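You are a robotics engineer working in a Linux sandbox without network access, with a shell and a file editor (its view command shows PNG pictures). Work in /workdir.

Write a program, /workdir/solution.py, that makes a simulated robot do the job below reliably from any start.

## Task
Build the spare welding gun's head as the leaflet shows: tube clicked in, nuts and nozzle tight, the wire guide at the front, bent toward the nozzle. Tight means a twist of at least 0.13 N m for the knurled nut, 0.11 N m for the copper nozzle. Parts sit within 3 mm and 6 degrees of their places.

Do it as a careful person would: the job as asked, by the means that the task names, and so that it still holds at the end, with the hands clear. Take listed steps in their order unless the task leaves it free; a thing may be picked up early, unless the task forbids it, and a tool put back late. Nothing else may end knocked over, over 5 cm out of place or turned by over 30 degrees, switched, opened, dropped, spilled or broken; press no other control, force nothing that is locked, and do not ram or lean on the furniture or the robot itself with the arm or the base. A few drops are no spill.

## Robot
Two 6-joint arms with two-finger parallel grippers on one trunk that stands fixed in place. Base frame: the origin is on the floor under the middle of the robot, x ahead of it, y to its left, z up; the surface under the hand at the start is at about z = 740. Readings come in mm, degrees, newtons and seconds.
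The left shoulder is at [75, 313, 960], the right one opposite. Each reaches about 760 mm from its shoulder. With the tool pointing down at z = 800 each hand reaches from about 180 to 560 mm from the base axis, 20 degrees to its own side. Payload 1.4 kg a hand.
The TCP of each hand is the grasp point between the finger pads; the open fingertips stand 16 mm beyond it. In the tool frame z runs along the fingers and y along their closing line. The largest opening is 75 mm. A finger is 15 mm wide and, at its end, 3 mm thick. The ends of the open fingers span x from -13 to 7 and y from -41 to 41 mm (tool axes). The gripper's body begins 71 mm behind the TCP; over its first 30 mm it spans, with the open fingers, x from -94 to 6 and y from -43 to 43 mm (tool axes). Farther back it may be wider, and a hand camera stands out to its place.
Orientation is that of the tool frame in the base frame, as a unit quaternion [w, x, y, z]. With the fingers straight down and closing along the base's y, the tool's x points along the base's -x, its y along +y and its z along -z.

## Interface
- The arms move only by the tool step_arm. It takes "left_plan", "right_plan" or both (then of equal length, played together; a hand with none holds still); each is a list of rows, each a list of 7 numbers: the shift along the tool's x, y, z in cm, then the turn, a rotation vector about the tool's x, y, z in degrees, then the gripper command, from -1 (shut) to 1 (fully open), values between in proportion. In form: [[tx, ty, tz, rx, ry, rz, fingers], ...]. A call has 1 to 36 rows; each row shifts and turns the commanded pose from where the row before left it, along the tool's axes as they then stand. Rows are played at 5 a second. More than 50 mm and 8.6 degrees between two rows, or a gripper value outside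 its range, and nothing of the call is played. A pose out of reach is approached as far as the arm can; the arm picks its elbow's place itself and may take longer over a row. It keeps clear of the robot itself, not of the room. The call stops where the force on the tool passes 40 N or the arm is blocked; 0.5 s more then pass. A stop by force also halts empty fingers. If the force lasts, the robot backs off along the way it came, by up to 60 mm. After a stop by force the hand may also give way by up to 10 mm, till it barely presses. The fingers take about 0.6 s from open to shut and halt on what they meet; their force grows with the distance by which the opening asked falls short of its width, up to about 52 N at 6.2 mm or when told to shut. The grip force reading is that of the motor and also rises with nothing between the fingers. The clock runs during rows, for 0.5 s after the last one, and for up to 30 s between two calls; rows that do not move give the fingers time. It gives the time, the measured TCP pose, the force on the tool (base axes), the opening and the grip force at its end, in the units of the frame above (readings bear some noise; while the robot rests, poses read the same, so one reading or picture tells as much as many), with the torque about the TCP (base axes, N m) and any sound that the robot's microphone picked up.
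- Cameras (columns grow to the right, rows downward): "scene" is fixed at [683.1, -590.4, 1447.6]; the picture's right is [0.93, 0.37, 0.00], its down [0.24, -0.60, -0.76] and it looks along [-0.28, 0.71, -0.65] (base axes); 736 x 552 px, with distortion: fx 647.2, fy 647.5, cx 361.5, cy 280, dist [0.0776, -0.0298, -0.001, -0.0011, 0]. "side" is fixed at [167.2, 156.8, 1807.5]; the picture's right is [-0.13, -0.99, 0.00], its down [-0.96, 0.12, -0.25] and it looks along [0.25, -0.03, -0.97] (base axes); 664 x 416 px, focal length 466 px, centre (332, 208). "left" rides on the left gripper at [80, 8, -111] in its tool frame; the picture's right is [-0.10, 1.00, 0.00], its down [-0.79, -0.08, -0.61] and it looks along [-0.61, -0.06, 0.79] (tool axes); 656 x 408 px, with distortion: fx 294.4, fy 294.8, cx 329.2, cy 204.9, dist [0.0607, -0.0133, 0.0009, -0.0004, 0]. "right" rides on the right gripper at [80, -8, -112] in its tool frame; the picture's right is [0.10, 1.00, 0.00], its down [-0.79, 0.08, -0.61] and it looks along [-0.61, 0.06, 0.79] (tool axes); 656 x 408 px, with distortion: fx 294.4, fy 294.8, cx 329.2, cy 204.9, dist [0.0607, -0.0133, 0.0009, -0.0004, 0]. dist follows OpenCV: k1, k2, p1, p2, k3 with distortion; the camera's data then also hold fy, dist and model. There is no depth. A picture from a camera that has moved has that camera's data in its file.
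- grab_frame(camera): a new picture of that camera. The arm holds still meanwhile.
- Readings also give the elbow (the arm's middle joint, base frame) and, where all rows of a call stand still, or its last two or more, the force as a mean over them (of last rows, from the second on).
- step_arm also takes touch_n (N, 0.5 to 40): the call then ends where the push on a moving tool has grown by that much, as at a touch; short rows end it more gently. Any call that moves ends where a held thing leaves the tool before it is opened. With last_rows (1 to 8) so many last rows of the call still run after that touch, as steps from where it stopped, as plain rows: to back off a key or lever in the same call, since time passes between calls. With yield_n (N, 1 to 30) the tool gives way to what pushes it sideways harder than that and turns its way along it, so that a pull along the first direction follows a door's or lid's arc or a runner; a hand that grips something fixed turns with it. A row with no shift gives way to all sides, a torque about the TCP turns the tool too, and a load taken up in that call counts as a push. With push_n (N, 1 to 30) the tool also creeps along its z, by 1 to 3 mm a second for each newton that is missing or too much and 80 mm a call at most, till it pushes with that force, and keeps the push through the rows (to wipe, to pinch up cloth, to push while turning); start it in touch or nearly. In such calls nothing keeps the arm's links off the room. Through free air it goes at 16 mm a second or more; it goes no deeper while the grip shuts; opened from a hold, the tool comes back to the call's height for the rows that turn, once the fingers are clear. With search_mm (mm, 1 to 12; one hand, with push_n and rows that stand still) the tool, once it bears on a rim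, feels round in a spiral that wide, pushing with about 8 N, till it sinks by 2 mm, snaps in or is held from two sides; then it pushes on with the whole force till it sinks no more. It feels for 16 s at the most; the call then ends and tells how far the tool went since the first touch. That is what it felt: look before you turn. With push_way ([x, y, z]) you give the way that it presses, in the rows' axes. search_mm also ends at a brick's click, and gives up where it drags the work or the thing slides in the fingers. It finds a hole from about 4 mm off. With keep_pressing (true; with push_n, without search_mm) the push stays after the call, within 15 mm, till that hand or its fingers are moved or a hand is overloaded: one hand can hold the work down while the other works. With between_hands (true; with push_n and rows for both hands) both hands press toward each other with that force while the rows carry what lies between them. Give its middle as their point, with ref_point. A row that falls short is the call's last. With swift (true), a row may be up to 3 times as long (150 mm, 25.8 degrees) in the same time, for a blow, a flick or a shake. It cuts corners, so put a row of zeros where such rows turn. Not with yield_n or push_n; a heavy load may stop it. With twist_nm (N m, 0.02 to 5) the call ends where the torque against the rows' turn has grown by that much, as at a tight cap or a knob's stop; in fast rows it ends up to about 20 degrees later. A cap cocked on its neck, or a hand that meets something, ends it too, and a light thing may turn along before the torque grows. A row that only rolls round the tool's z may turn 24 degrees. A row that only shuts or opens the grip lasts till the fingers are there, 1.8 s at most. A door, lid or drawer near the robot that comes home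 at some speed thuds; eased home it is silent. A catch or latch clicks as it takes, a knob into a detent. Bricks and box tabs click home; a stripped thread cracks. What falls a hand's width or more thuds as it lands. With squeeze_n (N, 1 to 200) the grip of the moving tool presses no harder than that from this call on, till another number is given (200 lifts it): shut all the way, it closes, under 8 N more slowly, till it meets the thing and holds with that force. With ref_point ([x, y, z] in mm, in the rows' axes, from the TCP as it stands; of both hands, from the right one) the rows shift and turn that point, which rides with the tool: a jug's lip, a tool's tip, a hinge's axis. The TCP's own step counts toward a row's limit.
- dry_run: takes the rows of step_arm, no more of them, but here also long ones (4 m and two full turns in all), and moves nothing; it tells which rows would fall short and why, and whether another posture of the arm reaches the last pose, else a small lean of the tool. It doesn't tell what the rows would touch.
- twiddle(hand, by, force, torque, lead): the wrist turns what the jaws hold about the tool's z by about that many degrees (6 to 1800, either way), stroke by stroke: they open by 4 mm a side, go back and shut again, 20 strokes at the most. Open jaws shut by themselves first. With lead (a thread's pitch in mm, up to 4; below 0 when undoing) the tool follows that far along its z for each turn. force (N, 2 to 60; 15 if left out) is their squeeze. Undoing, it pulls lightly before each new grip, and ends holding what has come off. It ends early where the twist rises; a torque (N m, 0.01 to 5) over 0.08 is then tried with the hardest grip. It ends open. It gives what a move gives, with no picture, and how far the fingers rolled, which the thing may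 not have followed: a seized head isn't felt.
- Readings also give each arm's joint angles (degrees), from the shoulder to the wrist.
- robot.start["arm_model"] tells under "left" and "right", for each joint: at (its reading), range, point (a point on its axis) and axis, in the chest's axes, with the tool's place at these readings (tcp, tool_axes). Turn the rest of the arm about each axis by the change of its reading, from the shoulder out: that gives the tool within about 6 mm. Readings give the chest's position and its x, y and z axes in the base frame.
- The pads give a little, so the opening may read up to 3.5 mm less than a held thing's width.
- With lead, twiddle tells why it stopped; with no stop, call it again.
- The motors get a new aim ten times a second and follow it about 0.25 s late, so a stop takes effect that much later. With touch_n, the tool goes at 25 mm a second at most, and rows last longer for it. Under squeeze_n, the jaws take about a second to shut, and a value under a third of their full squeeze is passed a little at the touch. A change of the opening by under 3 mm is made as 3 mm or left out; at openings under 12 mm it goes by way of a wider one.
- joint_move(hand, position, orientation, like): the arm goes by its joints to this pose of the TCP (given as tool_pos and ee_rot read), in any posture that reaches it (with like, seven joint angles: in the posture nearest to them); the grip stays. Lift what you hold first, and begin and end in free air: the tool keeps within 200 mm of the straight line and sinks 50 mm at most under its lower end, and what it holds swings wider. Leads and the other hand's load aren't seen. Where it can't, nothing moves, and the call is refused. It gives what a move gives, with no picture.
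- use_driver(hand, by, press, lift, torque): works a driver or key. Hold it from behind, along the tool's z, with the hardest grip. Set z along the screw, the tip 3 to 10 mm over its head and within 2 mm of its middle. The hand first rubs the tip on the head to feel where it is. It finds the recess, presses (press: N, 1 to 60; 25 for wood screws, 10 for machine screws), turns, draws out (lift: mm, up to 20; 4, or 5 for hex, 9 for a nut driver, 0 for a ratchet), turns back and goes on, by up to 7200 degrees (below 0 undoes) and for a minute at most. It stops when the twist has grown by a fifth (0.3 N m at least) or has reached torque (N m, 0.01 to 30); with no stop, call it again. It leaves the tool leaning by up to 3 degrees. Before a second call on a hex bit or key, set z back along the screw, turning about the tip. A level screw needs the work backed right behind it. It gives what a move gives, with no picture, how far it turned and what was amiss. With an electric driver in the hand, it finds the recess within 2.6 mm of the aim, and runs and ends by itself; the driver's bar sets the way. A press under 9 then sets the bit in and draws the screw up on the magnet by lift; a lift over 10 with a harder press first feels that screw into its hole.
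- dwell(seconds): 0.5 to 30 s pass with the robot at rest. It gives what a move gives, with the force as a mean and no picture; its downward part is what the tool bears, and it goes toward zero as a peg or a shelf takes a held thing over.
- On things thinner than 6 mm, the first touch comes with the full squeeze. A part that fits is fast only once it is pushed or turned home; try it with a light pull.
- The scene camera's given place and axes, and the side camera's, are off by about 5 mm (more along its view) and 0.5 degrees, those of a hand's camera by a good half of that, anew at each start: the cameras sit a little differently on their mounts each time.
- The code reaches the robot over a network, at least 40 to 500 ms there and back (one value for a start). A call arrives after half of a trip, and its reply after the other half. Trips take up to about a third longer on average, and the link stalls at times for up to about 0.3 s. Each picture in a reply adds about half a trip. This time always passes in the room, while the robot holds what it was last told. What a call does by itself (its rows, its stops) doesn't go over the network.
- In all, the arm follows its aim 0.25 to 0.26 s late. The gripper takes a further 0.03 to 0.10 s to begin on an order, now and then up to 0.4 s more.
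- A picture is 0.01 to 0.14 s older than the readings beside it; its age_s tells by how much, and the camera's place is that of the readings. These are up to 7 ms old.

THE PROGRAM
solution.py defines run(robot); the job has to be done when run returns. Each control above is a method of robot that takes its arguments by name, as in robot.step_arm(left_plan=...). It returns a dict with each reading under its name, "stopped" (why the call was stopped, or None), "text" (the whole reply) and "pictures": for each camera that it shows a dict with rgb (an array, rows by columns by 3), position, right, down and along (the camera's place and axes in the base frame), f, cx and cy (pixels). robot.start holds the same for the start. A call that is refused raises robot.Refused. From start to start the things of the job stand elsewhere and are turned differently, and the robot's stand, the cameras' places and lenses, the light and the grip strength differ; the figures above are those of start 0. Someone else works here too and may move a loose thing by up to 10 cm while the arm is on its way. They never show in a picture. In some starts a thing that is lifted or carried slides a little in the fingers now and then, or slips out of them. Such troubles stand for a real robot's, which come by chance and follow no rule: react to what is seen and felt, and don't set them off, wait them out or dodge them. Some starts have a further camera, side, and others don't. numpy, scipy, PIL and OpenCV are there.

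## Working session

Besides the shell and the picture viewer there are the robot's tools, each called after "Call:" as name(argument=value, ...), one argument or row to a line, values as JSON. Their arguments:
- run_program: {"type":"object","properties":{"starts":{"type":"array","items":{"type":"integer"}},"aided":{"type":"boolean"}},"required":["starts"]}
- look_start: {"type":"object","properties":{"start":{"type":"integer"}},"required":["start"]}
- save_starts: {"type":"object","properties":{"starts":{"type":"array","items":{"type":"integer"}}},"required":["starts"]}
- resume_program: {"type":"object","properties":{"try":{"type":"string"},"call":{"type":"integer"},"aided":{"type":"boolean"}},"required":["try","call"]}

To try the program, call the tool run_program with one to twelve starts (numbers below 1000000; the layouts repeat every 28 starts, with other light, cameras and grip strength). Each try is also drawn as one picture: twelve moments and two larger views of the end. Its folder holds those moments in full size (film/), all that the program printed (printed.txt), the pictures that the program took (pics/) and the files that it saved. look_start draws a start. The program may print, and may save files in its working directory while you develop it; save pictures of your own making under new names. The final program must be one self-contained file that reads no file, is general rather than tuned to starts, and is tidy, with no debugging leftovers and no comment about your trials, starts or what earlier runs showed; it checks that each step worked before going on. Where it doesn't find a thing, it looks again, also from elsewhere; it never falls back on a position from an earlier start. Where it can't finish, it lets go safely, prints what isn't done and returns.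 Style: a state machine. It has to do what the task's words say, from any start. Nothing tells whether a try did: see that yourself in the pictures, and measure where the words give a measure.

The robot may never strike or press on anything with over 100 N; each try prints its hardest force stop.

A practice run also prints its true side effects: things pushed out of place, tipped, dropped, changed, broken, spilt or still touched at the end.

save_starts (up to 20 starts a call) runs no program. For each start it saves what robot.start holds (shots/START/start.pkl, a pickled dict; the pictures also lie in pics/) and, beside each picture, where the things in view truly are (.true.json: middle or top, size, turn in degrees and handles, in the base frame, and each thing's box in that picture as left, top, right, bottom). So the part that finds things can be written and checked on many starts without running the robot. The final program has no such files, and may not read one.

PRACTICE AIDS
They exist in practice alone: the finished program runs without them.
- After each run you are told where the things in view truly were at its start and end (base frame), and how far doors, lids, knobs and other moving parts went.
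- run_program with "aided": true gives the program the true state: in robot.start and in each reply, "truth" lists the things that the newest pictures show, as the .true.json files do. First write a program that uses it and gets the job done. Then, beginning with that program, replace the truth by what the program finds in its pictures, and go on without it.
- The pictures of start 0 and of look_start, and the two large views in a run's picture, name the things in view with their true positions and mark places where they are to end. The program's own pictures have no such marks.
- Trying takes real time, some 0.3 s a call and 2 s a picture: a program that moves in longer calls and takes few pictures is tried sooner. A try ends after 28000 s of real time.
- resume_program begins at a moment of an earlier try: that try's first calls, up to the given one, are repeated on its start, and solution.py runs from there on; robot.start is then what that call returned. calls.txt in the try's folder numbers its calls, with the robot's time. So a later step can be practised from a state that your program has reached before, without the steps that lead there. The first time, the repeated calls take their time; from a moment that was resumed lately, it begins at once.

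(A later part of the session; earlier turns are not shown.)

```bash
cd /workdir; cat src/g_looking.py src/h_hands.py
```

```text
# ---------------------------------------------------------------------------------------------
# Looking for things
# ---------------------------------------------------------------------------------------------

SURVEY_SPOTS = ((470, 60), (420, 350), (640, 230), (330, 80))
SEARCH_SPOTS = [np.array([x, y, 0.0]) for x in (-400, -220, -40, 140, 320, 470) for y in (-190, -20, 150)]
WALL_SIDE = -470.0
SLOTS = {"tube": TUBE_IN_BLOCK, "wire": WIRE_IN_BLOCK}


def viewpoint(room, arm, target, distance, slant, swing=0.0):
    """Joint angles from which the camera sees a point ahead of the fingers, about as far and as slanted as asked."""
    far, tilt, aside = (a.ravel() for a in np.meshgrid(distance * np.array([0.85, 1, 1.15, 1.35, 1.6, 2]),
                                                       slant + np.arange(-20, 41, 10), swing + np.arange(-30, 31, 15)))
    axes = tool_axes(azimuth_of(target - arm.home) + aside, tilt - 19)
    tools = shift(*target) @ axes @ turn(1, -19) @ shift(z=-far) @ turn(1, 19) @ shift(*-arm.mount.pose[:3, 3])
    q = arm.joints(tools, 1)
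    costs = np.abs(np.log(far / distance)) / 0.15 + np.abs(tilt - slant) / 10 + np.abs(aside - swing) / 15
    costs += 100 * (joint_room(q) < 4) + 100 * (tools[:, 2, 3] < 60) + 100 * (tools[:, 0, 3] < WALL_SIDE)
    costs += 100 * (arm.clearance(q, FULL_GAP, room.obstacles(), 40) < 30)
    costs += 10 * room.hidden(np.array(target), apply(tools, arm.mount.pose[:3, 3]))
    if costs.min() >= 100:
        raise Trouble("no such viewpoint is in reach")
    return q[costs.argmin()]


class Lookout:
    """Finds the things and keeps their estimates fresh. Ground holds points known to be table."""

    def __init__(self, room):
        self.room = room
        self.gun = room.add(Thing("gun", gun_shape(), [(UPRIGHT, 360)]))
        self.leaflet = room.add(Thing("leaflet", leaflet_shape(), [(UPRIGHT, 360)]))
        self.block = room.add(Thing("block", block_shape(), [(UPRIGHT, 180)]))
        self.stand = room.add(Thing("stand", stand_shape(), [(UPRIGHT, 360)]))
        self.parts = [room.add(part) for part in parts_in_order()]
        self.gun.fitted = True
        self.ground = [(-60, -50), (-60, 50), (200, -50), (200, 50)]

    def look_from(self, arm, *aim):
        """A picture from a viewpoint, or None if the arm can't get there."""
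        arm.opening = FULL_GAP
        try:
            arm.travel(viewpoint(self.room, arm, *aim))
        except Trouble:
            return None
        view = self.room.view(arm)
        view.measure_jaws()
        return view

    def table_spot(self, arm, x, y):
        return apply(self.room.base.pose, (x, SIDE[arm.hand] * y, TABLE_HEIGHT))

    def nearest_arm(self, point):
        return min(self.room.arms, key=lambda arm: norm(arm.home - point))

    def find_gun(self, arm):
        room = self.room
        for k, spot in enumerate(SURVEY_SPOTS * 2):
            target = (0, 0, 40) if self.gun.known else self.table_spot(arm, *spot)
            view = self.look_from(arm, target, 450, 40, (0, 15, -15)[k % 3])
            found = view and view.find(self.gun, self.gun.rests, 0.35)
            if not found:
                continue
            if not self.gun.known:
                base = inverse(found[0]) @ room.base.pose
                about_gun = adjoint(inverse(base))
                room.belief.reset(room.base, base, about_gun @ variances(50, 50, 3, 0.1, 0.1, 12) @ about_gun.T)
            if view.measure(self.gun, found[1]):
                self.gun.known = True
                return view
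        raise Trouble("the gun was not found")

    def put(self, thing, pose, slide, spin):
        self.room.belief.reset(thing.node, pose, on_table(pose, slide, spin))
        thing.known = True

    def locate(self, view, thing, rests):
        """Searches a picture for a thing on the table, and moves its estimate there."""
        found = view.find(thing, rests)
        if found:
            self.put(thing, found[0], 30, 12)
            thing.known = view.measure(thing, found[1])
            self.ground.append(thing.pose[:2, 3].copy())
        return bool(found) and thing.known

    def measure_head(self, view):
        """Measures the gun and the parts on it; if few of them are where they should be, the arm is doubted."""
        showing = {thing: view.showing(thing) for thing in [self.gun] + self.parts if thing.fitted and thing.known}
        head = [thing for thing in sorted(showing, key=showing.get, reverse=True) if showing[thing] >= 25]
        missed = [thing for thing in head if not view.measure(thing)]
        if sum(map(showing.get, missed)) > 40 + 0.4 * sum(map(showing.get, head)):
            view.arm.doubt()
            for thing in missed:
                view.measure(thing, least=0.68)

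    def refresh(self, view):
        """Measures all that a picture should show, and finds again what has been moved; gives the parts seen."""
        self.measure_head(view)
        seen = []
        for part in self.parts:
            showing = view.showing(part) if part.known and not part.holder and not part.fitted else 0
            if showing >= 25 and view.measure(part, jolt=on_table(part.pose, 4, 6)):
                seen.append(part)
            elif showing > 40 and part.shape.height(part.pose) < 4:
                self.locate(view, part, part.likely_rests)
        return seen

    def search(self, view):
        """Looks in a picture for what is not known yet, lying as it would at first."""
        if not self.leaflet.known:
            pose = view.find_sheet(self.leaflet, LEAFLET_WIDTH)
            if pose is not None:
                self.put(self.leaflet, pose, 0, 0)
        if not self.block.known and self.locate(view, self.stand, self.stand.rests):
            self.stand.known = False
            self.put(self.block, self.stand.pose, 0, 0)
            for part in self.parts:
                if part.kind in SLOTS:
                    self.put(part, self.stand.pose @ shift(*SLOTS[part.kind]), 4, 5)
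        for part in self.parts:
            if not part.known and part.kind not in SLOTS:
                self.locate(view, part, part.likely_rests)

    def survey(self, arm):
        """Sees the gun from several sides, which calibrates the arm, and the table on the arm's side."""
        self.search(self.find_gun(arm))
        aims = [((0, 0, 60), *aim) for aim in ((300, 55, -35), (260, 75, 0), (300, 55, 35))]
        for aim in aims + [(self.table_spot(arm, *spot), 400, 30) for spot in SURVEY_SPOTS[1:3]]:
            view = self.look_from(arm, *aim)
            if view:
                self.refresh(view)
                self.search(view)

    def seek(self, part):
        """Looks for a part around the place where it was last, then all over the table."""
        last = part.pose[:3, 3] * [1, 1, 0]
        aims = [(self.nearest_arm(last), last, 300, 30, swing) for swing in (0, 35, -35)]
        aims += [(self.nearest_arm(spot), spot, 330, 25, 0) for spot in sorted(SEARCH_SPOTS, key=lambda s: norm(s - last))]
        in_block = [(shift(z=TUBE_IN_BLOCK[2]), part.rests[-1][1])] * (part.kind in SLOTS)
        part.known = False
        for aim in aims:
            view = self.look_from(*aim)
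            if view:
                self.refresh(view)
                self.search(view)
                if part.known or self.locate(view, part, part.rests + in_block):
                    return
        raise Trouble(f"the {part.name} was not found")

    def glance(self, arm, part):
        """Measures a part that lies just ahead of the open fingers; gives its pose."""
        view = self.room.view(arm)
        if arm.opening == FULL_GAP:
            view.measure_jaws()
        self.measure_head(view)
        view.measure(part, jolt=on_table(part.pose, 2, 3))
        return part.pose

    def sight(self, arm):
        """Measures the head as it is so far, and the part in the hand. All pictures of that part have the same
        errors, so each is weighed on its own against the grip, which is revised only after a slip."""
        view, part, belief = self.room.view(arm), arm.load, self.room.belief
        if part.host:
            belief.loosen(part.host.node, variances(0.2, 0.2, 0, 0, 0, 0.6))
        self.measure_head(view)
        last = part.node.pose
        belief.reset(part.node, arm.grip, in_hand(part, 1.7, 0.8, 0.6, 0.7))
        if not view.measure(part, least=0.48, jolt=in_hand(part, 5, 8)):
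            part.node.pose = last
        if norm(untwist(inverse(arm.grip) @ part.node.pose).reshape(2, 3)).max() > 2:
            arm.grip = part.node.pose

    def inspect(self, arm, part):
        """Looks from several sides for a part that was let go over the head; the wire guide's lean shows in profile.
        For each look that shows it, gives how far it is from its goal (mm, degrees)."""
        belief, doubt = self.room.belief, variances(0.8, 0.8, 1.4, 1, 1, 1)
        sideways = (90 - azimuth_of(part.goal[:3, 3] - arm.home)) % 180 - 90
        askew = (90, 180, 270) if part.kind == "wire" else ()
        for swing in np.array([0.8, 1, 0.6]) * sideways if part.kind == "wire" else (None, 0, 40, -40):
            belief.reset(part.node, part.goal, doubt)
            part.known = True
            view = self.room.view(arm) if swing is None else self.look_from(arm, part.goal[:3, 3], 200, 70, swing)
            if view:
                self.measure_head(view)
                poses = [*shift(z=np.arange(0, part.rise + 1, 4.5)) @ part.goal, *part.goal @ turn(2, askew)]
                belief.reset(part.node, view.likeliest(part, poses), doubt)
                if view.measure(part, least=0.64, jolt=variances(1.5, 1.5, 1, 4, 4, 3)):
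                    yield untwist(inverse(part.goal) @ part.pose)


# ---------------------------------------------------------------------------------------------
# Fitting a held part, and turning a threaded one
# ---------------------------------------------------------------------------------------------

SPOTS = np.mgrid[-6:6.1:0.3, -6:6.1:0.3].reshape(2, -1).T
DIAGONALS = [np.array([x, y]) / math.sqrt(2) for y in (-1, 1) for x in (-1, 1)]
ROCKING = ((1.5, 0), (2.2, 1.5), (3, -1.5), (3.8, 1.5), (4.6, -1.5), (5.4, 1.5))
HOOKING = ((8, 10, 3), (5, 10, 9), (-7, 10, 9), (-8, 10, -12), (-12, 3, -4))
LEDGE, BOSS_HEIGHT, TUBE_SPIGOT = 139.0, 12.0, 8.0
INSIDE, ASTRAY = 3.4, 9.0
TIGHT = {"nut": 0.13, "nozzle": 0.11}
PUSHES, DRAW = (10, 16, 22, 28), 3.0
KNURLS = {"nut": (15.5, 20), "nozzle": (2, 22)}


def leaning(height, corner, tilt, yaw=0.0, push=8.0):
    """A station in which the part leans, and is pushed, toward one of its corners."""
    return height, push * corner, (-tilt * corner[1], tilt * corner[0], yaw)


class Fitting:
    """Brings a held part into its place. Heights are counted from there."""

    def __init__(self, lookout, move):
        self.lookout, self.move, self.arm, self.part = lookout, move, move.arm, move.part

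    def at(self, height, spot=(0, 0), tilt=(0, 0, 0)):
        """The tool's pose that puts the part there."""
        goal = self.move.goal
        middle = goal[:3, 3]
        return twist([*middle + (*spot, height), *tilt]) @ shift(*-middle) @ goal @ inverse(self.part.node.pose)

    @property
    def offset(self):
        return self.part.pose[:3, 3] - self.move.goal[:3, 3]

    def feasible(self):
        """Whether the hand, as the part now lies in it, can go all the way."""
        q = self.arm.joints(np.array([self.at(height) for height in (0, self.part.rise + 10)]))
        points = self.lookout.room.obstacles()
        gaps = [shape.clearance(poses, points, 5) for shape, poses in self.arm.bodies(q, self.arm.gap)[:-1]]
        return joint_room(q).min() > 1 and np.min(gaps) > -3

    def hover(self, mouth, spot, sweep, gain):
        """Brings the part just above a mouth, by sight. It comes from the same side each time, which
        takes up the play of the joints. What it still misses by is kept as the trim of the next moves."""
        away = self.move.goal[:2, 3] - self.arm.home[:2]
        side = spot + sweep * np.array([-away[1], away[0]]) / norm(away)
        for _ in range(4):
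            self.arm.glide(*(self.at(mouth + z, s) for z, s in ((10, spot), (10, side), (8, spot), (4, spot))), pace=6, gain=gain)
            self.lookout.sight(self.arm)
            off, gain = self.offset - (*spot, mouth + 4), 0.7
            self.trim = off * [0.4, 0.4, 1]
            self.note("hover", mouth)
            if norm(off[:2]) < 0.9 and abs(off[2]) < 3:
                return
        if norm(off) > ASTRAY:
            raise Trouble(f"the {self.part.name} cannot be brought over its place")

    def note(self, tag, height=0):
        pass

    def slide(self, *stations, **options):
        """Moves through (height, spot, tilt) with no correction, so the part presses on what is in its way."""
        self.arm.glide(*(shift(*-self.trim) @ self.at(*station) for station in stations), gain=0, **options)

    def land(self, mouth, spot, depth):
        """Sets the part down on a mouth; true if it goes in by depth."""
        self.slide((mouth - depth - 2.2, spot), pace=2)
        if -2 < mouth - depth - self.offset[2] < 0.2:
            self.slide((mouth - depth - 5.2, spot), pace=2)
        self.note("land", mouth)
        return mouth - self.offset[2] > depth

    def enter(self, mouth, depth=INSIDE, play=1.0):
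        """Tries the likeliest spot that is left, allowing for the way in which the part drifts as it comes down.
        The camera errs most along its line of sight."""
        sight = SPOTS @ turn(2, azimuth_of((self.part.pose - self.arm.camera)[:2, 3]))[:2, :2]
        odds, drift = (1 + norm(sight / (1.6, 0.9)) ** 2) ** -2, np.zeros(2)
        for k in range(20):
            spot = SPOTS[odds.argmax()]
            self.hover(mouth, spot - drift, 7, 0.0 if k else 0.8)
            if self.land(mouth, spot - drift, depth):
                return
            drift += (self.offset[:2] - spot) / (k + 2)
            odds *= 1 - 0.9 * np.exp(-(norm(SPOTS - self.offset[:2]) / play) ** 2)
        raise Trouble(f"the {self.part.name} does not go on")

    def joint_rooms(self, stations):
        return joint_room(self.arm.joints(np.array([self.at(*station) for station in stations])))

    def corners(self, height, tilt):
        """The corners toward which the part can lean, those that leave the joints most room first."""
        room = self.joint_rooms(leaning(height, corner, tilt) for corner in DIAGONALS)
        return [DIAGONALS[k] for k in np.argsort(-room) if room[k] >= min(2, room.max())]

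    def hook_on(self, mouth):
        """The ring fits the boss too closely to be aimed at it. So it is set down askew, with one corner
        hanging beside the boss, and drawn back until that corner catches and the ring drops."""
        corners = self.corners(mouth, 10)
        for k in range(8):
            self.slide(*(leaning(mouth + z, corners[k % len(corners)], tilt, (0, 2, -2)[k % 3], push)
                         for z, tilt, push in HOOKING), pace=3, spin=2)
            self.note("hook", mouth)
            if mouth - self.offset[2] > INSIDE:
                return
            self.hover(mouth + 6, np.zeros(2), 2, 0.0)
        raise Trouble(f"the {self.part.name} does not go onto the boss")

    def lower(self, floor, ledge=None):
        """Slides the part down to a height. It leans to pass the ledge where the studs get thicker;
        where it sticks it is rocked, toward each corner in turn."""
        aim, straight, corners = self.offset[2], True, self.corners(self.offset[2], 5)
        if ledge is not None:
            aim = ledge - 8
            self.slide(*(leaning(height, corners[0], 3.5) for height in (self.offset[2], aim)), pace=3, spin=2)
        for k in range(18):
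            height = self.offset[2]
            self.note("lower", aim)
            if norm(self.offset[:2]) > ASTRAY:
                raise Trouble(f"the {self.part.name} has gone beside its place")
            if height > max(aim + 6, floor + 8):
                self.slide(*(leaning(aim, corners[k % len(corners)], *way) for way in ROCKING), pace=5, spin=1.2)
                straight = False
            elif aim > floor - 7 or not straight:
                aim, straight = max(min(height, aim) - 12, floor - 7), True
                self.slide((aim,), pace=4)
            else:
                self.slide((floor - 1,), pace=4)
                return
        raise Trouble(f"the {self.part.name} sticks on its way down")

    def holds_fast(self):
        """A light pull, which lifts a loose part out."""
        self.slide((22,), pace=4)
        self.note("pull")
        if self.offset[2] > 8:
            return False
        self.slide((0,), pace=4)
        return True

    def click_in(self):
        for _ in range(3):
            self.enter(self.part.rise)
            self.lower(0)
            if self.arm.press(self.part.pose[:3, 3], PUSHES) or self.holds_fast():
                return
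        raise Trouble(f"the {self.part.name} does not click in")

    def creep(self, start, stop, height, spot):
        """Takes the aim from one height toward another in small steps, until the part has passed a height."""
        way = np.sign(stop - start)
        for aim in np.arange(start, stop, 2.5 * way):
            self.slide((aim, spot), pace=3)
            self.note("creep", aim)
            if way * (self.offset[2] - height) > 0:
                return True
        return False

    def hang_in(self):
        """The wire guide tips the guide arm as far as the play of its ring allows. So it is lifted again, which
        lets the arm lie flat, and draws the arm forward until the ring bears on the boss, before it is let down."""
        self.enter(self.part.rise, depth=5.5)
        middle = ((self.part.place - self.move.goal)[0, 3], 0)
        self.slide((9, middle, (3, 0, 0)), (-2, middle, (3, 0, 0)), pace=3, spin=2)
        self.note("in")
        for _ in range(3):
            self.creep(2, 20, self.offset[2] + 3.5, middle)
            socket, lifted = apply(self.part.pose, 10 * EZ), self.offset[2]
            self.arm.bear(socket, -DRAW * EY)
            self.note("drawn")
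            seated = self.creep(lifted - 2, -12, 1.0, middle)
            self.arm.bear(socket, (0.7 if seated else 1) * DRAW * EY)
            self.note("eased")
            if seated:
                return
        raise Trouble(f"the {self.part.name} sticks in its socket")

    def start_thread(self):
        """Presses a threaded part on and gives it as much of a first turn as the joints allow."""
        mouth, turns = self.part.rise, [((0, 0), (0, 0, yaw)) for yaw in range(-12, 1, 3)]
        self.enter(mouth)
        turned = turns[np.minimum(self.joint_rooms((mouth, *turned) for turned in turns), 2).argmax()]
        self.slide((mouth - 24,), (mouth - 24, *turned), pace=4, spin=2)
        self.note("turned")
        if norm(self.offset[:2]) > 3.5 or mouth - self.offset[2] < INSIDE:
            raise Trouble(f"the {self.part.name} has missed its thread")
        self.slide((mouth, *turned), pace=4)
        self.note("eased")

    def run(self):
        part = self.part
        if part.kind == "plate":
            self.enter(part.rise)
            self.lower(0, LEDGE - part.place[2, 3])
        elif part.kind == "arm":
            self.enter(part.rise, TUBE_SPIGOT + INSIDE, 2.5)
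            self.lower(BOSS_HEIGHT + 14)
            self.hook_on(BOSS_HEIGHT)
            self.lower(0)
        elif part.kind == "tube":
            self.click_in()
        elif part.kind == "wire":
            self.hang_in()
        else:
            self.start_thread()


class Screwing:
    """Turns a threaded part clockwise, in the longest strokes that one of the hands can make.
    The open hand swings back at a height that is clear, and dips to grip."""

    DIP = 3.5

    def __init__(self, room, part):
        self.part, grasps, choices = part, turning_grasps(*KNURLS[part.kind]), []
        for arm in room.arms:
            reach = Reach(arm, part, grasps, part.goal, 0, SWINGING)
            reach.test()
            worst = reach.costs
            for steps in range(1, 10):
                worst = np.maximum(worst, np.roll(reach.costs, -steps, 0))
                choices.append((worst.min() + 40 / steps, arm, reach, steps, *np.unravel_index(worst.argmin(), worst.shape)))
        cost, self.arm, reach, steps, last, k = min(choices, key=lambda choice: choice[0])
        if not np.isfinite(cost):
            raise Trouble(f"neither hand can turn the {part.name}")
        self.grasp = shift(z=-self.DIP) @ part.turns[last] @ grasps.holds[k] @ grasps.hands[k]
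        self.arc, self.width, self.opening = 15.0 * steps, grasps.widths[k], reach.openings[last, k]
        self.upward = reach.upward[(last + steps) % len(part.turns), k]
        self.angle = self.arc

    def at(self, angle, lift=0.0):
        return self.part.goal @ shift(z=lift) @ turn(2, angle) @ self.grasp

    def swing(self, angle, hop=0.0, **options):
        """Moves round the part's axis, higher by hop on the way."""
        angles = np.linspace(self.angle, angle, 2 + int(abs(angle - self.angle) / 10))[1:]
        stopped = self.arm.glide(*(self.at(a, hop * (a != angle)) for a in angles), gain=0, **options)
        self.angle = angle + heading(inverse(self.at(angle) @ inverse(self.grasp)) @ self.arm.tool @ inverse(self.grasp)) * bool(stopped)
        return stopped or ""

    def stroke(self, torque):
        """Takes a new grip and turns; gives the angle turned and whether the torque ended it."""
        arm = self.arm
        arm.opening = self.opening
        if self.angle < self.arc:
            self.swing(self.arc, self.DIP)
        arm.settle(self.at(self.arc), 2.0, 1.5, 2)
        arm.shut(200)
        if abs(arm.gap - self.width + 1.5) > 3.5:
            raise Trouble(f"the {self.part.name} is not between the fingers")
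        stopped = self.swing(0.0, -6.0, twist_nm=torque)
        if stopped and "torque" not in stopped:
            raise Trouble(f"the hand lost the {self.part.name} or was stopped while turning it")
        return self.arc - self.angle, bool(stopped)

    def run(self):
        """Spins the part down, tightens it, and proves that it then bears more than the twist asked."""
        for _ in range(int(4500 / self.arc)):
            if self.stroke(0.1)[1]:
                self.stroke(0.2)
                angle, stopped = self.stroke(TIGHT[self.part.kind] + 0.02)
                if stopped and angle < 30:
                    return
        raise Trouble(f"the {self.part.name} does not get tight")
```

```bash
cd /workdir; cat src/i_job.py; cat dev/mk.sh dev/devtail.py dev/drop.py dev/full.py; ls dev; ls runs 2>/dev/null | tail -20; ls
```

```text
# ---------------------------------------------------------------------------------------------
# The state machine
# ---------------------------------------------------------------------------------------------

MOST_TROUBLES = 8


class Job:
    """Each state is a method that does one step and gives the next state."""

    def __init__(self, robot):
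        self.room = Room(robot)
        self.lookout = Lookout(self.room)
        self.todo = list(self.lookout.parts)
        self.arm, self.move, self.failed, self.troubles, self.confirmed = None, None, None, 0, False

    @property
    def part(self):
        return self.todo[0]

    def run(self, state):
        while state:
            try:
                state = state()
            except Trouble as trouble:
                print(f"Trouble: {trouble}.")
                self.failed, self.troubles = state, self.troubles + 1
                state = self.recover if self.troubles <= MOST_TROUBLES else self.give_up

    def survey(self):
        for arm in self.room.arms[::-1]:
            self.lookout.survey(arm)
        return self.next_part

    def next_part(self):
        self.troubles = 0
        return self.plan if self.todo else self.finish

    def find(self):
        last = self.part.pose
        self.lookout.seek(self.part)
        self.confirmed = norm((self.part.pose - last)[:3, 3]) < 10
        return self.plan

    def plan(self):
        if not self.part.known:
            return self.find
        stops = table_stops(self.room, self.part, self.lookout.ground, self.part.rests[:3])
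        self.move = next_move(self.room, self.part, stops)
        self.arm = self.move.arm
        return self.approach

    def approach(self):
        """Goes near the part and makes sure that it is still there, unless a second look has just confirmed that."""
        move, arm, part = self.move, self.arm, self.part
        planned, confirmed, self.confirmed = part.pose, self.confirmed, False
        arm.opening = move.opening
        arm.travel(arm.joints(backed_off(planned @ move.approach, move.in_upward)))
        view = self.room.view(arm)
        missing = part not in self.lookout.refresh(view) and (not part.known or view.showing(part) >= 25)
        if missing and confirmed:
            self.lookout.put(part, planned, 2, 3)
            return self.take
        moved = untwist(inverse(planned) @ part.pose)
        if norm(moved[:3]) > 15 or norm(moved[3:]) > 15:
            return self.plan
        if missing:
            part.known = False
            raise Trouble(f"the {part.name} is not where it was")
        return self.take

    def take(self):
        move, arm, part = self.move, self.arm, self.part
        arm.advance(part.pose @ move.approach, move.in_upward, np.clip((move.opening - move.width) / 6, 0.6, 2),
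                    lambda: self.lookout.glance(arm, part) @ move.approach)
        off = untwist(inverse(part.pose @ move.approach) @ arm.tool) * [1, 0, 1, 0, 1, 0]
        arm.shut(30 if part.kind == "plate" else 200)
        if abs(arm.gap - move.width + 1.5) > 3.5 or arm.gap < 0.5:
            raise Trouble(f"the {part.name} is not between the fingers")
        lift = max(move.lift, part.over_head * (part.goal[2, 3] + part.rise + 5 - part.pose[2, 3])) + 12
        arm.take_on(part, move.grasp @ twist(off))
        lifted = shift(z=lift) @ arm.tool
        arm.glide(lifted)
        arm.settle(lifted, 8, 6, 2)
        return self.fit if move.stop is None else self.set_down

    def let_go(self, opening, upward):
        arm = self.arm
        arm.unload()
        arm.opening = opening
        arm.glide(backed_off(arm.tool, upward))

    def set_down(self):
        """Leaves the part on the table, to be taken anew."""
        arm, part = self.arm, self.part
        stop = self.move.goal if self.move.stop is not None else resting_place(self.room, arm, self.lookout.ground)

        def at(height):
            return shift(z=height) @ stop @ inverse(part.node.pose)

        arm.travel(arm.joints(at(30)))
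        self.lookout.sight(arm)
        for height in (14, 6, -1):
            arm.glide(at(height), pace=5, gain=0.8)
        arm.settle(at(0), 5, 1.5, 1)
        self.let_go(self.move.release, self.move.out_upward or self.move.stop is None)
        self.lookout.put(part, stop, 3, 4)
        return self.plan

    def fit(self):
        fitting = Fitting(self.lookout, self.move)
        self.arm.travel(self.arm.joints(fitting.at(self.part.rise + 20)))
        self.lookout.sight(self.arm)
        if not fitting.feasible():
            return self.set_down
        fitting.run()
        self.part.fast = self.part.kind not in TIGHT
        self.let_go(self.move.release, self.move.out_upward)
        return self.check

    def screw(self):
        screwing = Screwing(self.room, self.part)
        arm = self.arm = screwing.arm
        arm.opening = screwing.opening
        arm.travel(arm.joints(backed_off(screwing.at(screwing.arc), screwing.upward)))

        def look():
            self.lookout.measure_head(self.room.view(arm))
            return screwing.at(screwing.arc)

        arm.advance(look(), screwing.upward, 2, look)
        screwing.run()
        self.part.fast = True
        arm.opening = screwing.opening
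        arm.glide(backed_off(arm.tool, screwing.upward))
        return self.check

    def check(self):
        """Sees whether the part sits in its place, or ready to be screwed down."""
        part, last = self.part, None
        loose_thread = part.kind in TIGHT and not part.fast
        for off in self.lookout.inspect(self.arm, part):
            if norm(off[:2]) < 2.5 and norm(off[3:] * [1, 1, 0.3]) < 4.5 and off[2] < (part.rise if loose_thread else 2.5):
                break
            last = part.pose
        else:
            part.known, part.fast = last is not None, part.loose_fit
            if part.known:
                self.lookout.put(part, last, 1, 2)
            raise Trouble(f"the {part.name} does not sit in its place")
        if loose_thread:
            return self.screw
        if not part.fast:
            raise Trouble(f"the {part.name} is not fast")
        self.room.belief.reset(part.node, part.goal, variances(0.4, 0.4, 0.3, 0.3, 0.3, 1.0))
        part.fitted = True
        print(f"The {part.name} is in its place.")
        self.todo.pop(0)
        return self.next_part

    def recover(self):
        """Frees the hand and goes on from what is still true."""
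        arm = self.arm
        if arm is None:
            return self.survey
        arm.resync()
        arm.still(3)
        if not arm.load and arm.gap > 1.5:
            arm.opening = min(max(arm.gap + 10, arm.opening), FULL_GAP)
        part = self.part
        rise = part.goal[2, 3] + part.rise + 15 - part.pose[2, 3] if arm.load and part.over_head else 30
        arm.glide(shift(z=max(rise, 10)) @ arm.tool, pace=8, gain=0)
        if arm.load and self.failed == self.fit and self.troubles % 2:
            return self.fit
        if self.failed in (self.take, self.fit):
            part.grasps.avoid(self.move.index)
        if arm.load:
            return self.set_down
        if self.failed == self.take:
            part.known &= part.over_head
        return self.check if part.over_head and self.failed != self.check else self.plan

    def give_up(self):
        for part in self.todo:
            print(f"Not done: {part.name}.")
        try:
            if self.arm and self.arm.load:
                self.set_down()
        except Trouble as trouble:
            print(f"Trouble: {trouble}.")
        return self.finish

    def finish(self):
        for arm in self.room.arms:
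            try:
                arm.park()
            except Trouble as trouble:
                print(f"Trouble: {trouble}.")
        return None


def run(robot):
    job = Job(robot)
    job.run(job.survey)
#!/bin/bash
# mk.sh [tail.py]: solution.py = src/*.py + devtail + tail
cd /workdir; cat src/*.py ${1:+dev/devtail.py dev/$1} > solution.py; python -c "import ast;ast.parse(open('solution.py').read())" && wc -l solution.py

# ---- development only
import pickle, time, os
np.set_printoptions(precision=2,suppress=True,linewidth=200)
DEV=dict(calls=0,views=[],t0=time.time())
_call=Room.call
def _count(self,name,**kw):
    DEV['calls']+=1; r=_call(self,name,**kw); self.readings.pop('pictures',None)
    LOG.append(dict(call=DEV['calls'],name=name,kw={k:v for k,v in kw.items() if 'plan' not in k},text=r['text'],q=[a.q for a in self.arms],cmd=[a.command for a in self.arms],tool=[a.tool for a in self.arms]))
    if r.get('stopped'): say(f"   [{DEV['calls']}] stopped:",r['stopped'].replace('; the commanded pose is now the measured one',' (c=m)'))
    for line in r['text'].split('\n'):
        if 'out of reach' in line: say(f"   [{DEV['calls']}] !!",line[-110:])
        if any(w in line.lower() for w in ('sound','click','thud','crack','heard','microphone')): say(f"   [{DEV['calls']}] !!",line)
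    return r
Room.call=_count
_view=Room.view
def _keep(self,arm):
    reply=self.call("grab_frame",camera=arm.hand); data=reply["pictures"][arm.hand]
    DEV['views'].append(dict(data=data,hand=arm.hand,call=DEV['calls'],readings=dict(self.readings),fits=[]))
    return View(data,arm,self)
Room.view=_keep
_accepts=View.accepts
def _logm(self,thing,m,least):
    ok=_accepts(self,thing,m,least); d=untwist(inverse(inverse(self.arm.camera)@thing.pose)@m.pose)
    DEV['views'][-1]['fits'].append((thing.name,m.pose,ok,m.quality,self.colour_share(thing.shape,m.pose),0,m.samples,d))
    return ok
View.accepts=_logm
def fits(names=None):
    v=DEV['views'][-1]; return f"v{len(DEV['views'])-1} "+'; '.join(f"{f[0][:4]}{'' if f[2] else ' FAIL'} q{f[3]:.2f} c{f[4]:.2f} n{f[6]}" for f in v['fits'] if names is None or f[0] in names)
def checkpoint(job,name):
    robot=job.room.robot; job.room.robot=None
    pickle.dump((job,DEV['calls']),open(f'ck_{name}.pkl','wb')); job.room.robot=robot
    say(f"== checkpoint {name} call {DEV['calls']} t={job.room.readings['t']} real={time.time()-DEV['t0']:.0f}")
def restore(robot,path):
    import sys
    class U(pickle.Unpickler):
        def find_class(self,m,n): return globals()[n] if n in globals() and isinstance(globals()[n],type) and not m.startswith(('numpy','scipy','builtins')) else super().find_class(m,n)
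    job,DEV['calls']=U(open(path,'rb')).load(); job.room.robot=robot; return job
def dump(): pickle.dump(DEV['views'],open('views.pkl','wb')); pickle.dump(LOG,open('log.pkl','wb'))
def _register():
    import sys,types
    m=types.ModuleType('soldev'); sys.modules['soldev']=m
    for n,c in list(globals().items()):
        if isinstance(c,type) and c.__module__==Room.__module__ and c is not Room: c.__module__='soldev'; setattr(m,n,c)
    Room.__module__='soldev'; m.Room=Room
_register()


LOG=[]
TRACE=open('trace.txt','w')
def say(*a): print(*a,file=TRACE,flush=True)
def f1(v): return '['+' '.join(f'{x:.1f}' for x in v)+']'
def tru(room,name,near=None):
    T=[t for t in room.readings.get('truth',[]) if t['name']==name]
    if near is not None and T: T=[min(T,key=lambda t:norm(np.array(t['centre'][:2])-near))]
    return ' | '.join(f"{t['centre']} yaw {t['yaw']} tilt {t['tilt']} z {t['foot_top_z']}" for t in T)
def _note(self,tag,height=0):
    arm=self.arm; goal=self.move.goal; d=untwist(self.part.pose@inverse(goal)); lead=arm.poses(arm.command)[-1][:3,3]-arm.tool[:3,3]
    say(f"  [{DEV['calls']}] {tag:6s} off {f1(self.offset-[0,0,height])} rot {f1(d[3:])} lead {f1(lead)} F {f1(arm.reading('wrist_force'))}",
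        (fits([self.part.name])+' '+tru(arm.room,self.part.name,apply(inverse(arm.room.base.pose),self.part.pose[:3,3])[:2])) if tag=='hover' else '')
Fitting.note=_note
_stroke=Screwing.stroke
def _logs(self,torque):
    c=DEV['calls']; r=_stroke(self,torque); a=self.arm
    say(f"  [{DEV['calls']}] stroke {torque} -> {r[0]:.0f} {r[1]} calls {DEV['calls']-c} gap {a.gap} M {a.reading('moment')[2]} F {f1(a.reading('wrist_force'))} off {f1((a.tool-self.at(self.angle))[:3,3])}"); return r
Screwing.stroke=_logs
_sinit=Screwing.__init__
def _logi(self,room,part):
    _sinit(self,room,part); say(f"  screwing {self.arm.hand} arc {self.arc} tilt {180-lean(self.grasp):.0f} tip {FINGERS[1].height(self.grasp):.1f}")
Screwing.__init__=_logi
_inspect=Lookout.inspect
def _login(self,arm,part):
    for off in _inspect(self,arm,part):
        say('  inspect',f1(off),'v%d q%.2f c%.2f'%(len(DEV['views'])-1,*DEV['views'][-1]['fits'][-1][3:5]),tru(self.room,part.name,apply(inverse(self.room.base.pose),part.goal[:3,3])[:2])); yield off
Lookout.inspect=_login
def drive(job,state,until=None):
    "Job.run with a trace and checkpoints"
    room=job.room; line=[]
    try:
        while state:
            name=state.__name__; n=11-len(job.todo)
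            if name=='next_part' or name=='screw':
                checkpoint(job,f"{n}{'s'*(name=='screw')}")
            if until and until(job,name): break
            say(f"[{DEV['calls']}] t={room.readings['t']:.0f} {name.upper()} {job.part.name if job.todo else ''}")
            try:
                state=state()
                if name=='plan' and state.__name__=='approach':
                    m=job.move; say(f"  {m.arm.hand} width {m.width} open {m.opening:.0f} tilt {180-lean(job.part.pose@m.approach):.0f}->{180-lean(m.goal@m.grasp):.0f} tcp {f1(m.grasp[:3,3])} {'FIT' if m.stop is None else 'STAGE '+f1(m.stop[:2,3])} at {f1(job.part.pose[:3,3])} lean {lean(job.part.pose):.0f}")
                if name=='approach': say('  ',fits())
                if name=='survey': say('  unknown:',[t.name for t in room.things if not t.known and t.name!='stand'])
            except Trouble as trouble:
                print(f"[{DEV['calls']}] Trouble in {name}: {trouble}."); say(f"[{DEV['calls']}] TROUBLE {trouble}",fits() if DEV['views'] else '')
                job.failed=state; job.troubles+=1; state=job.recover if job.troubles<=DEV.get('most',MOST_TROUBLES) else job.give_up
    finally:
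        dump(); print(f"end: calls {DEV['calls']} t={room.readings['t']} real={time.time()-DEV['t0']:.0f} todo {len(job.todo)}")

_play=Arm.play
_press=Arm.press
def _logp(self,point,forces):
    t0=self.tool
    def play(*a,**k):
        r=_play(self,*a,**k); d=untwist(self.tool@inverse(t0)); say(f"  [{DEV['calls']}] press moved {f1(apply(self.tool@inverse(t0),point)-point)} rot {f1(d[3:])} dq {f1(self.command-self.q)} F {f1(self.reading('wrist_force'))} gap {self.gap}"); return r
    self.play=play
    try: return _press(self,point,forces)
    finally: del self.play
Arm.press=_logp
_doubt=ArmModel.doubt
def _logd(self): say(f"  [{DEV['calls']}] DOUBT",fits()); _doubt(self)
ArmModel.doubt=_logd

_adv=Arm.advance
def _loga(self,goal,upward,slack,look):
    def lk():
        g=look(); say(f"  [{DEV['calls']}] glance tool-in-goal {f1(untwist(inverse(g)@self.tool))} goal moved {f1((g-goal)[:3,3])}",fits()[-60:]); return g
    return _adv(self,goal,upward,slack,lk)
Arm.advance=_loga

import builtins
def print(*a,**k):
    if 'is in its place' not in str(a[0]) and 'Not done' not in str(a[0]): builtins.print(*a,**k)

def freshen(job):
    new={p.name:p for p in parts_in_order()}
    for t in job.room.things:
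        if t.name in new: t.shape=new[t.name].shape
        t.shiny=any(s.colour in('grey','brass') for s in t.shape.solids)
    return job
def which(robot,run):
    for d in __import__('glob').glob(f'/workdir/runs/{run:03d}_start*'):
        for c in __import__('glob').glob(d+'/ck_*.pkl'):
            try: job=restore(robot,c)
            except Exception: continue
            if abs(job.room.readings['t']-robot.start['t'])<3 and norm(np.array(job.room.readings['left_tool_pos'])-robot.start['left_tool_pos'])+norm(np.array(job.room.readings['right_tool_pos'])-robot.start['right_tool_pos'])<8:
                print('restored',c); return freshen(job)
DEV['most']=5
def screw(self):
    part=self.part; part.fast=part.fitted=True; self.room.belief.reset(part.node,part.pose,variances(.4,.4,.4,.3,.3,1)); self.todo.pop(0); return self.next_part
Job.screw=screw
DROP={}
_step=Arm.step
def _drop(self,rows,command=None,**o):
    if self.load and DROP.get(id(self.load)) and len(rows)>7 and not o and sys_state[0]=='fit':
        share=DROP.pop(id(self.load)); k=max(1,int(share*len(rows))); part=self.load
        plan=[[*map(float,np.array(r)*[.1,.1,.1,1,1,1]),-1.0] for r in rows[:k]]; g=2*min(self.gap+14,75)/75-1
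        plan+=[[0]*6+[g]]*2+[[0]*6+[-1.0]]*2
        self.room.call('step_arm',**{f'{self.hand}_plan':plan}); say(f"  [{DEV['calls']}] DROPPED {part.name} at {f1(part.pose[:3,3])}"); print('dropped',part.name,part.pose[:3,3].round())
        self.resync(); return _step(self,np.zeros((1,6)))
    return _step(self,rows,command,**o)
Arm.step=_drop
sys_state=['']
def run(robot):
    job=Job(robot); rng=np.random.default_rng(int(abs(robot.start['right_tool_pos'][0]*1000+robot.start['left_tool_pos'][2]*10+robot.start['right_wrist_force'][0]*70)))
    P=job.todo
    for p,chance in ((P[rng.choice(5,p=[.1,.1,.3,.1,.4])],.7),(P[5+rng.integers(2)],.5),(P[7],.6),(P[8],.5),(P[9],.4),(P[10],.8)):
        if rng.random()<chance: DROP[id(p)]=rng.uniform(.1,.6)
    def until(job,name): sys_state[0]=name
    drive(job,job.survey,until)
DEV['most']=3
def run(robot):
    job=Job(robot); drive(job,job.survey)
a1.py
a2.py
a3.py
b2.py
b3.py
base.py
bl.py
c1.py
c2.py
c3.py
c4.py
c5.py
c6.py
c7.py
d1.py
devtail.py
drop.py
e1.py
e2.py
e3.py
ed.py
el.py
f1.py
f2.py
fr1.py
fr2.py
full.py
g1.py
g2.py
g3.py
g4.py
g5.py
g6.py
g7.py
geo.py
h1.py
h2.py
k1.py
k2.py
k3.py
k4.py
kinfit.py
kp.py
l1.py
l2.py
l3.py
ledge.py
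lf.py
lg.py
lib.py
mk.sh
mock.py
n1.py
n2.py
n3.py
n4.py
n5.py
n6.py
noscrew.py
p1.py
p2.py
p3.py
pl.py
pl2.py
q1.py
q2.py
q3.py
q4.py
q5.py
q6.py
rob.py
s1.py
short.py
show.py
st.py
sumr.py
t1.py
t2.py
t3.py
vis0.py
vp.py
w1.py
w2.py
w3.py
w4.py
x1.py
x2.py
x3.py
x4.py
x5.py
x6.py
x7.py
y1.py
y2.py
y3.py
y4.py
y5.py
y6.py
z1.py
z10.py
z2.py
z3.py
z4.py
z5.py
z6.py
z7.py
z8.py
z9.py
047_start35
047_start36
047_start40
047_start42
047_start44
047_start45
047_start46
047_start47
048_start48
048_start49
048_start50
048_start51
048_start52
048_start53
048_start54
048_start55
048_start57
048_start59
048_start61
048_start67
dev
pics
runs
shots
solution.py
src
start0
tmp
```

```bash
cd /workdir/dev; cat lib.py d1.py vp.py sumr.py ed.py; cat mock.py; cp -r ../src ../tmp/src_048
```

```text
import glob,sys,pickle,time,os
_src=''.join(open(f).read() for f in sorted(glob.glob('/workdir/src/*.py')))
open('/workdir/tmp/all.py','w').write(_src)
exec(compile(_src,'/workdir/tmp/all.py','exec'))
sys.path[:0]=['/workdir/tmp','/workdir/dev']
from truth import truth
from show import load,tile,crop,plot
np.set_printoptions(precision=2,suppress=True,linewidth=200)
def start(s): return pickle.load(open(f'/workdir/shots/{s}/start.pkl','rb'))
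def overlay(pic,items,f=3,box=None,pad=12):
    P=[pic.edge_model(sh,M)[0] for sh,M in items]; A=np.vstack(P)
    if box is None:
        if not len(A): return pic.rgb[::-1,::-1].copy()
        lo=np.maximum(A.min(0)-pad,0).astype(int); hi=np.minimum(A.max(0)+pad,pic.size).astype(int)
    else: lo=np.array(box[:2]); hi=np.array(box[2:])
    if f>20: f=f/max(hi-lo)
    im=cv2.resize(pic.rgb[lo[1]:hi[1],lo[0]:hi[0]],None,fx=f,fy=f,interpolation=cv2.INTER_CUBIC)
    for u in A: cv2.circle(im,tuple(np.round(((u-lo+.5)*f-.5)*16).astype(int)),14,(255,0,255),-1,cv2.LINE_AA,4)
    return np.ascontiguousarray(im[::-1,::-1])
def views(run,st='*'): return pickle.load(open(glob.glob(f'/workdir/runs/{int(run):03d}_start{st}/views.pkl')[0],'rb'))
SH={t.name:t.shape for t in parts_in_order()}; SH.update(gun=gun_shape(),leaflet=leaflet_shape(),block=block_shape(),stand=stand_shape())
def vshow(V,idx,n=3,scale=.66,box=None,names=None,marks=True):
    ims=[]
    for i in idx:
        v=V[i]; p=Picture(v['data']); items=[(SH[f[0]],f[1]) for f in v['fits'] if marks and (names is None or f[0] in names)]
        im=overlay(p,items or [(OPEN_JAWS,shift(z=-500))],scale,box=box or (0,0,656,408)); cv2.putText(im,f"{i} {v['hand'][0]}",(2,14),0,.5,(0,255,255),1); ims.append(im)
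    tile(ims,n)
PAL=dict(green=(0,200,0),blue=(0,80,255),red=(255,0,0),copper=(255,130,0),brass=(255,255,0),grey=(150,200,255),dark=(160,0,160),wood=(70,70,70))
def cmap(p):
    im=sum(p.colours[c][...,None]*np.array(v) for c,v in PAL.items()); im=np.maximum(im,p.colours['white'][...,None]*255)
    return np.clip(im,0,255).astype(np.uint8)[::-1,::-1]
def load_ck(path):
    class U(pickle.Unpickler):
        def find_class(self,m,n): return globals()[n] if m=='soldev' else super().find_class(m,n)
    return U(open(path,'rb')).load()[0]
def gun_in_base(s):
    T=truth(s); tube=[t for t in T if t['name']=='scale tube']; wire=[t for t in T if t['name']=='wire guide']
    t=tube[0]; G=shift(t['centre'][0],t['centre'][1],740)@turn(2,t['yaw'])
    return G@shift(-250,15,0)
class Fake:
    def __init__(s,st): s.start=start(st)
def true_job(s,robot=None):
    job=Job(robot or Fake(s)); room=job.room; G=gun_in_base(s); room.base.pose=inverse(G); L=job.lookout; L.gun.known=True
    T=truth(s); used=[]
    for part in L.parts:
        t=[t for t in T if t['name']==part.name and t not in used][0]; used.append(t)
        R=turn(2,t['yaw'])@turn(0,t['tilt'] if t['tilt']>20 else 0); c=part.shape.corners; mid=(c.min(0)+c.max(0))/2
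        P=inverse(G)@shift(*t['centre'])@R@shift(*-mid)
        if part.kind not in('tube','wire'): P=shift(z=-part.shape.height(P))@P
        L.put(part,P,0,0); L.ground.append(P[:2,3].copy())
    L.put(L.block,shift(250,20),0,0)
    L.put(L.leaflet,shift(50,max(200,max(p.pose[1,3] for p in L.parts)+65)),0,0)
    return job
exec(open('/workdir/dev/lib.py').read())
def dbg(run,st,ck,idx,name,rests=None):
    job=load_ck(f'/workdir/runs/{run:03d}_start{st}/ck_{ck}.pkl'); room=job.room; V=views(run,st); ims=[]
    part=[p for p in job.lookout.parts if p.name==name][0]; new=[p for p in parts_in_order() if p.name==name][0]; part.shape=new.shape; part.rests=new.rests
    for i in idx:
        v=V[i]; room.readings.update(v['readings']); [a.read() for a in room.arms]; arm=room.arms[HANDS.index(v['hand'])]
        view=View(v['data'],arm,room); view._screen_for(part); back=inverse(arm.camera); R=part.rests[:rests]
        for cover,pose in view._candidates(part.shape,R)[:3+3*len(R)]:
            eye=inverse(back@pose)[:3,3]; spread=on_table(pose,0.008*norm(eye),7,1.5,2.5); spread[:3,:3]+=np.outer(eye,eye)*0.02**2
            m=Match(view,part.shape,back@pose,spread); c=view.colour_share(part.shape,m.pose)
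            print(i,'lean %.0f cover %.2f q %.2f c %.2f n %d merit %.2f'%(lean(pose),cover,m.quality,c,m.samples,cover*m.quality*c),pose[:2,3])
            ims.append(overlay(view,[(part.shape,m.pose)],160,pad=20))
    return ims
if __name__=='__main__':
    tile(dbg(47,40,9,[4,101,99],'copper nozzle')+dbg(47,42,9,[0,4,12,87],'copper nozzle'),9)
exec(open('/workdir/dev/lib.py').read())
# vp.py run:start:name:lo:hi ...
ims=[]
for a in sys.argv[1:]:
    run,st,name,lo,hi=a.split(':'); V=views(run,st)
    for i in range(int(lo),min(int(hi)+1,len(V))):
        v=V[i]; F=[f for f in v['fits'] if f[0].startswith(name) and (name!='knur' or f[1][2,3]>0)]
        for f in F[-2:]:
            p=Picture(v['data']); im=overlay(p,[(SH[f[0]],f[1])],190,pad=22); cv2.putText(im,f"{st}/{i}{v['hand'][0]} {'ok' if f[2] else 'NO'} q{f[3]:.2f} c{f[4]:.2f}",(2,12),0,.42,(0,255,255),1); ims.append(im)
tile(ims,8)
import sys,glob,re
for d in sorted(glob.glob(f'/workdir/runs/{int(sys.argv[1]):03d}_start*')):
    try: T=open(d+'/trace.txt').read()
    except: continue
    out=[]
    for seg in re.split(r'(?=\[\d+\] t=\d+ NEXT_PART)',T)[1:]:
        m=re.match(r'\[\d+\] t=\d+ NEXT_PART ?(\w*) ?(\w*)',seg)
        if not m[1]: continue
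        c=lambda w: len(re.findall(w,seg))
        s=m[1][:3]+':'+''.join(f'{k}{c(w)}' for k,w,least in (('L',r'\] land ',1),('w',r'\] lower ',5),('K',r'\] hook ',1),('S','STAGE',0),('D','DOUBT',0),('T','TROUBLE',0),('P',' PLAN ',1),('i','inspect ',2 if m[1] in('knurled','copper') else 1),('s','stroke ',0),('d',r'\] drawn',1),('X',r'stopped: (?!.*torque)',0),('R','out of reach',0)) if c(w)>least)
        if not s.endswith(':'): out.append(s)
    print(d[-8:],' '.join(out))
def sub(p,a,b):
    p='/workdir/src/'+p; s=open(p).read(); assert s.count(a)==1,(p,a,s.count(a)); open(p,'w').write(s.replace(a,b))
exec(open('/workdir/dev/lib.py').read())
os.chdir('/workdir/tmp'); exec(open('/workdir/dev/devtail.py').read().replace("open('trace.txt','w')","open(f'trace{sys.argv[1]}.txt','w')").replace('_register()\n\n','\n'))
def checkpoint(*a): pass
def dump(): pass
class Mock:
    class Refused(Exception): pass
    def __init__(s,st):
        s.start=start(st); s.r={k:v for k,v in s.start.items() if k!='pictures'}; s.T={}; s.t=0; s.turned=0
        for h in HANDS:
            T=shift(*s.r[h+'_tool_pos']); T[:3,:3]=Rotation.from_quat(np.roll(s.r[h+'_ee_rot'],-1)).as_matrix(); s.T[h]=T
    def joint_move(s,**kw): return dict(s.r)
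    def step_arm(s,**kw):
        h='left' if 'left_plan' in kw else 'right'; rows=np.array(kw[h+'_plan']); T=s.T[h]; stop=None; text=''; job=s.job
        assert 1<=len(rows)<=36 and (norm(rows[:,:3])<=5).all() and (norm(rows[:,3:6])<=8.6).all(), rows
        if 'twist_nm' in kw:
            s.turned+=1
            if s.turned>2: rows=rows[:1]; stop='the torque grew'
        elif not job.todo or job.part.kind not in TIGHT or job.arm.load: s.turned=0
        for r in rows: T=T@twist(r[:6]*[10,10,10,1,1,1])
        s.T[h]=T; s.t+=len(rows)*.2+.9; gap=(rows[-1,6]+1)/2*75
        if gap<1: gap=(job.move.width if s.state!='screw' else 20)-1
        s.r.update({h+'_tool_pos':T[:3,3],h+'_ee_rot':np.roll(Rotation.from_matrix(T[:3,:3]).as_quat(),1),h+'_finger_gap':gap,'t':s.t,'stopped':stop,'text':text})
        return dict(s.r)
Room.view=lambda self,arm: DEV['views'].append(dict(fits=[]))
Lookout.glance=lambda self,arm,part: part.pose
Lookout.refresh=lambda self,v: self.parts
Lookout.measure_head=lambda self,v: None
Lookout.sight=lambda self,arm: True
def _insp(self,arm,part): part.node.pose=part.goal; yield np.zeros(6)
Lookout.inspect=_insp
Fitting.note=lambda *a: None
Arm.press=lambda self,p,f: True

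for st in map(int,sys.argv[1:]):
    m=Mock(st); job=m.job=true_job(st,m); say('=====',st)
    def until(job,name): m.state=name; return False
    import io,contextlib
    b=io.StringIO()
    with contextlib.redirect_stdout(b): drive(job,job.next_part,until)
    print(st,[l for l in b.getvalue().split('\n') if l and 'is in its place' not in l],flush=True)
```

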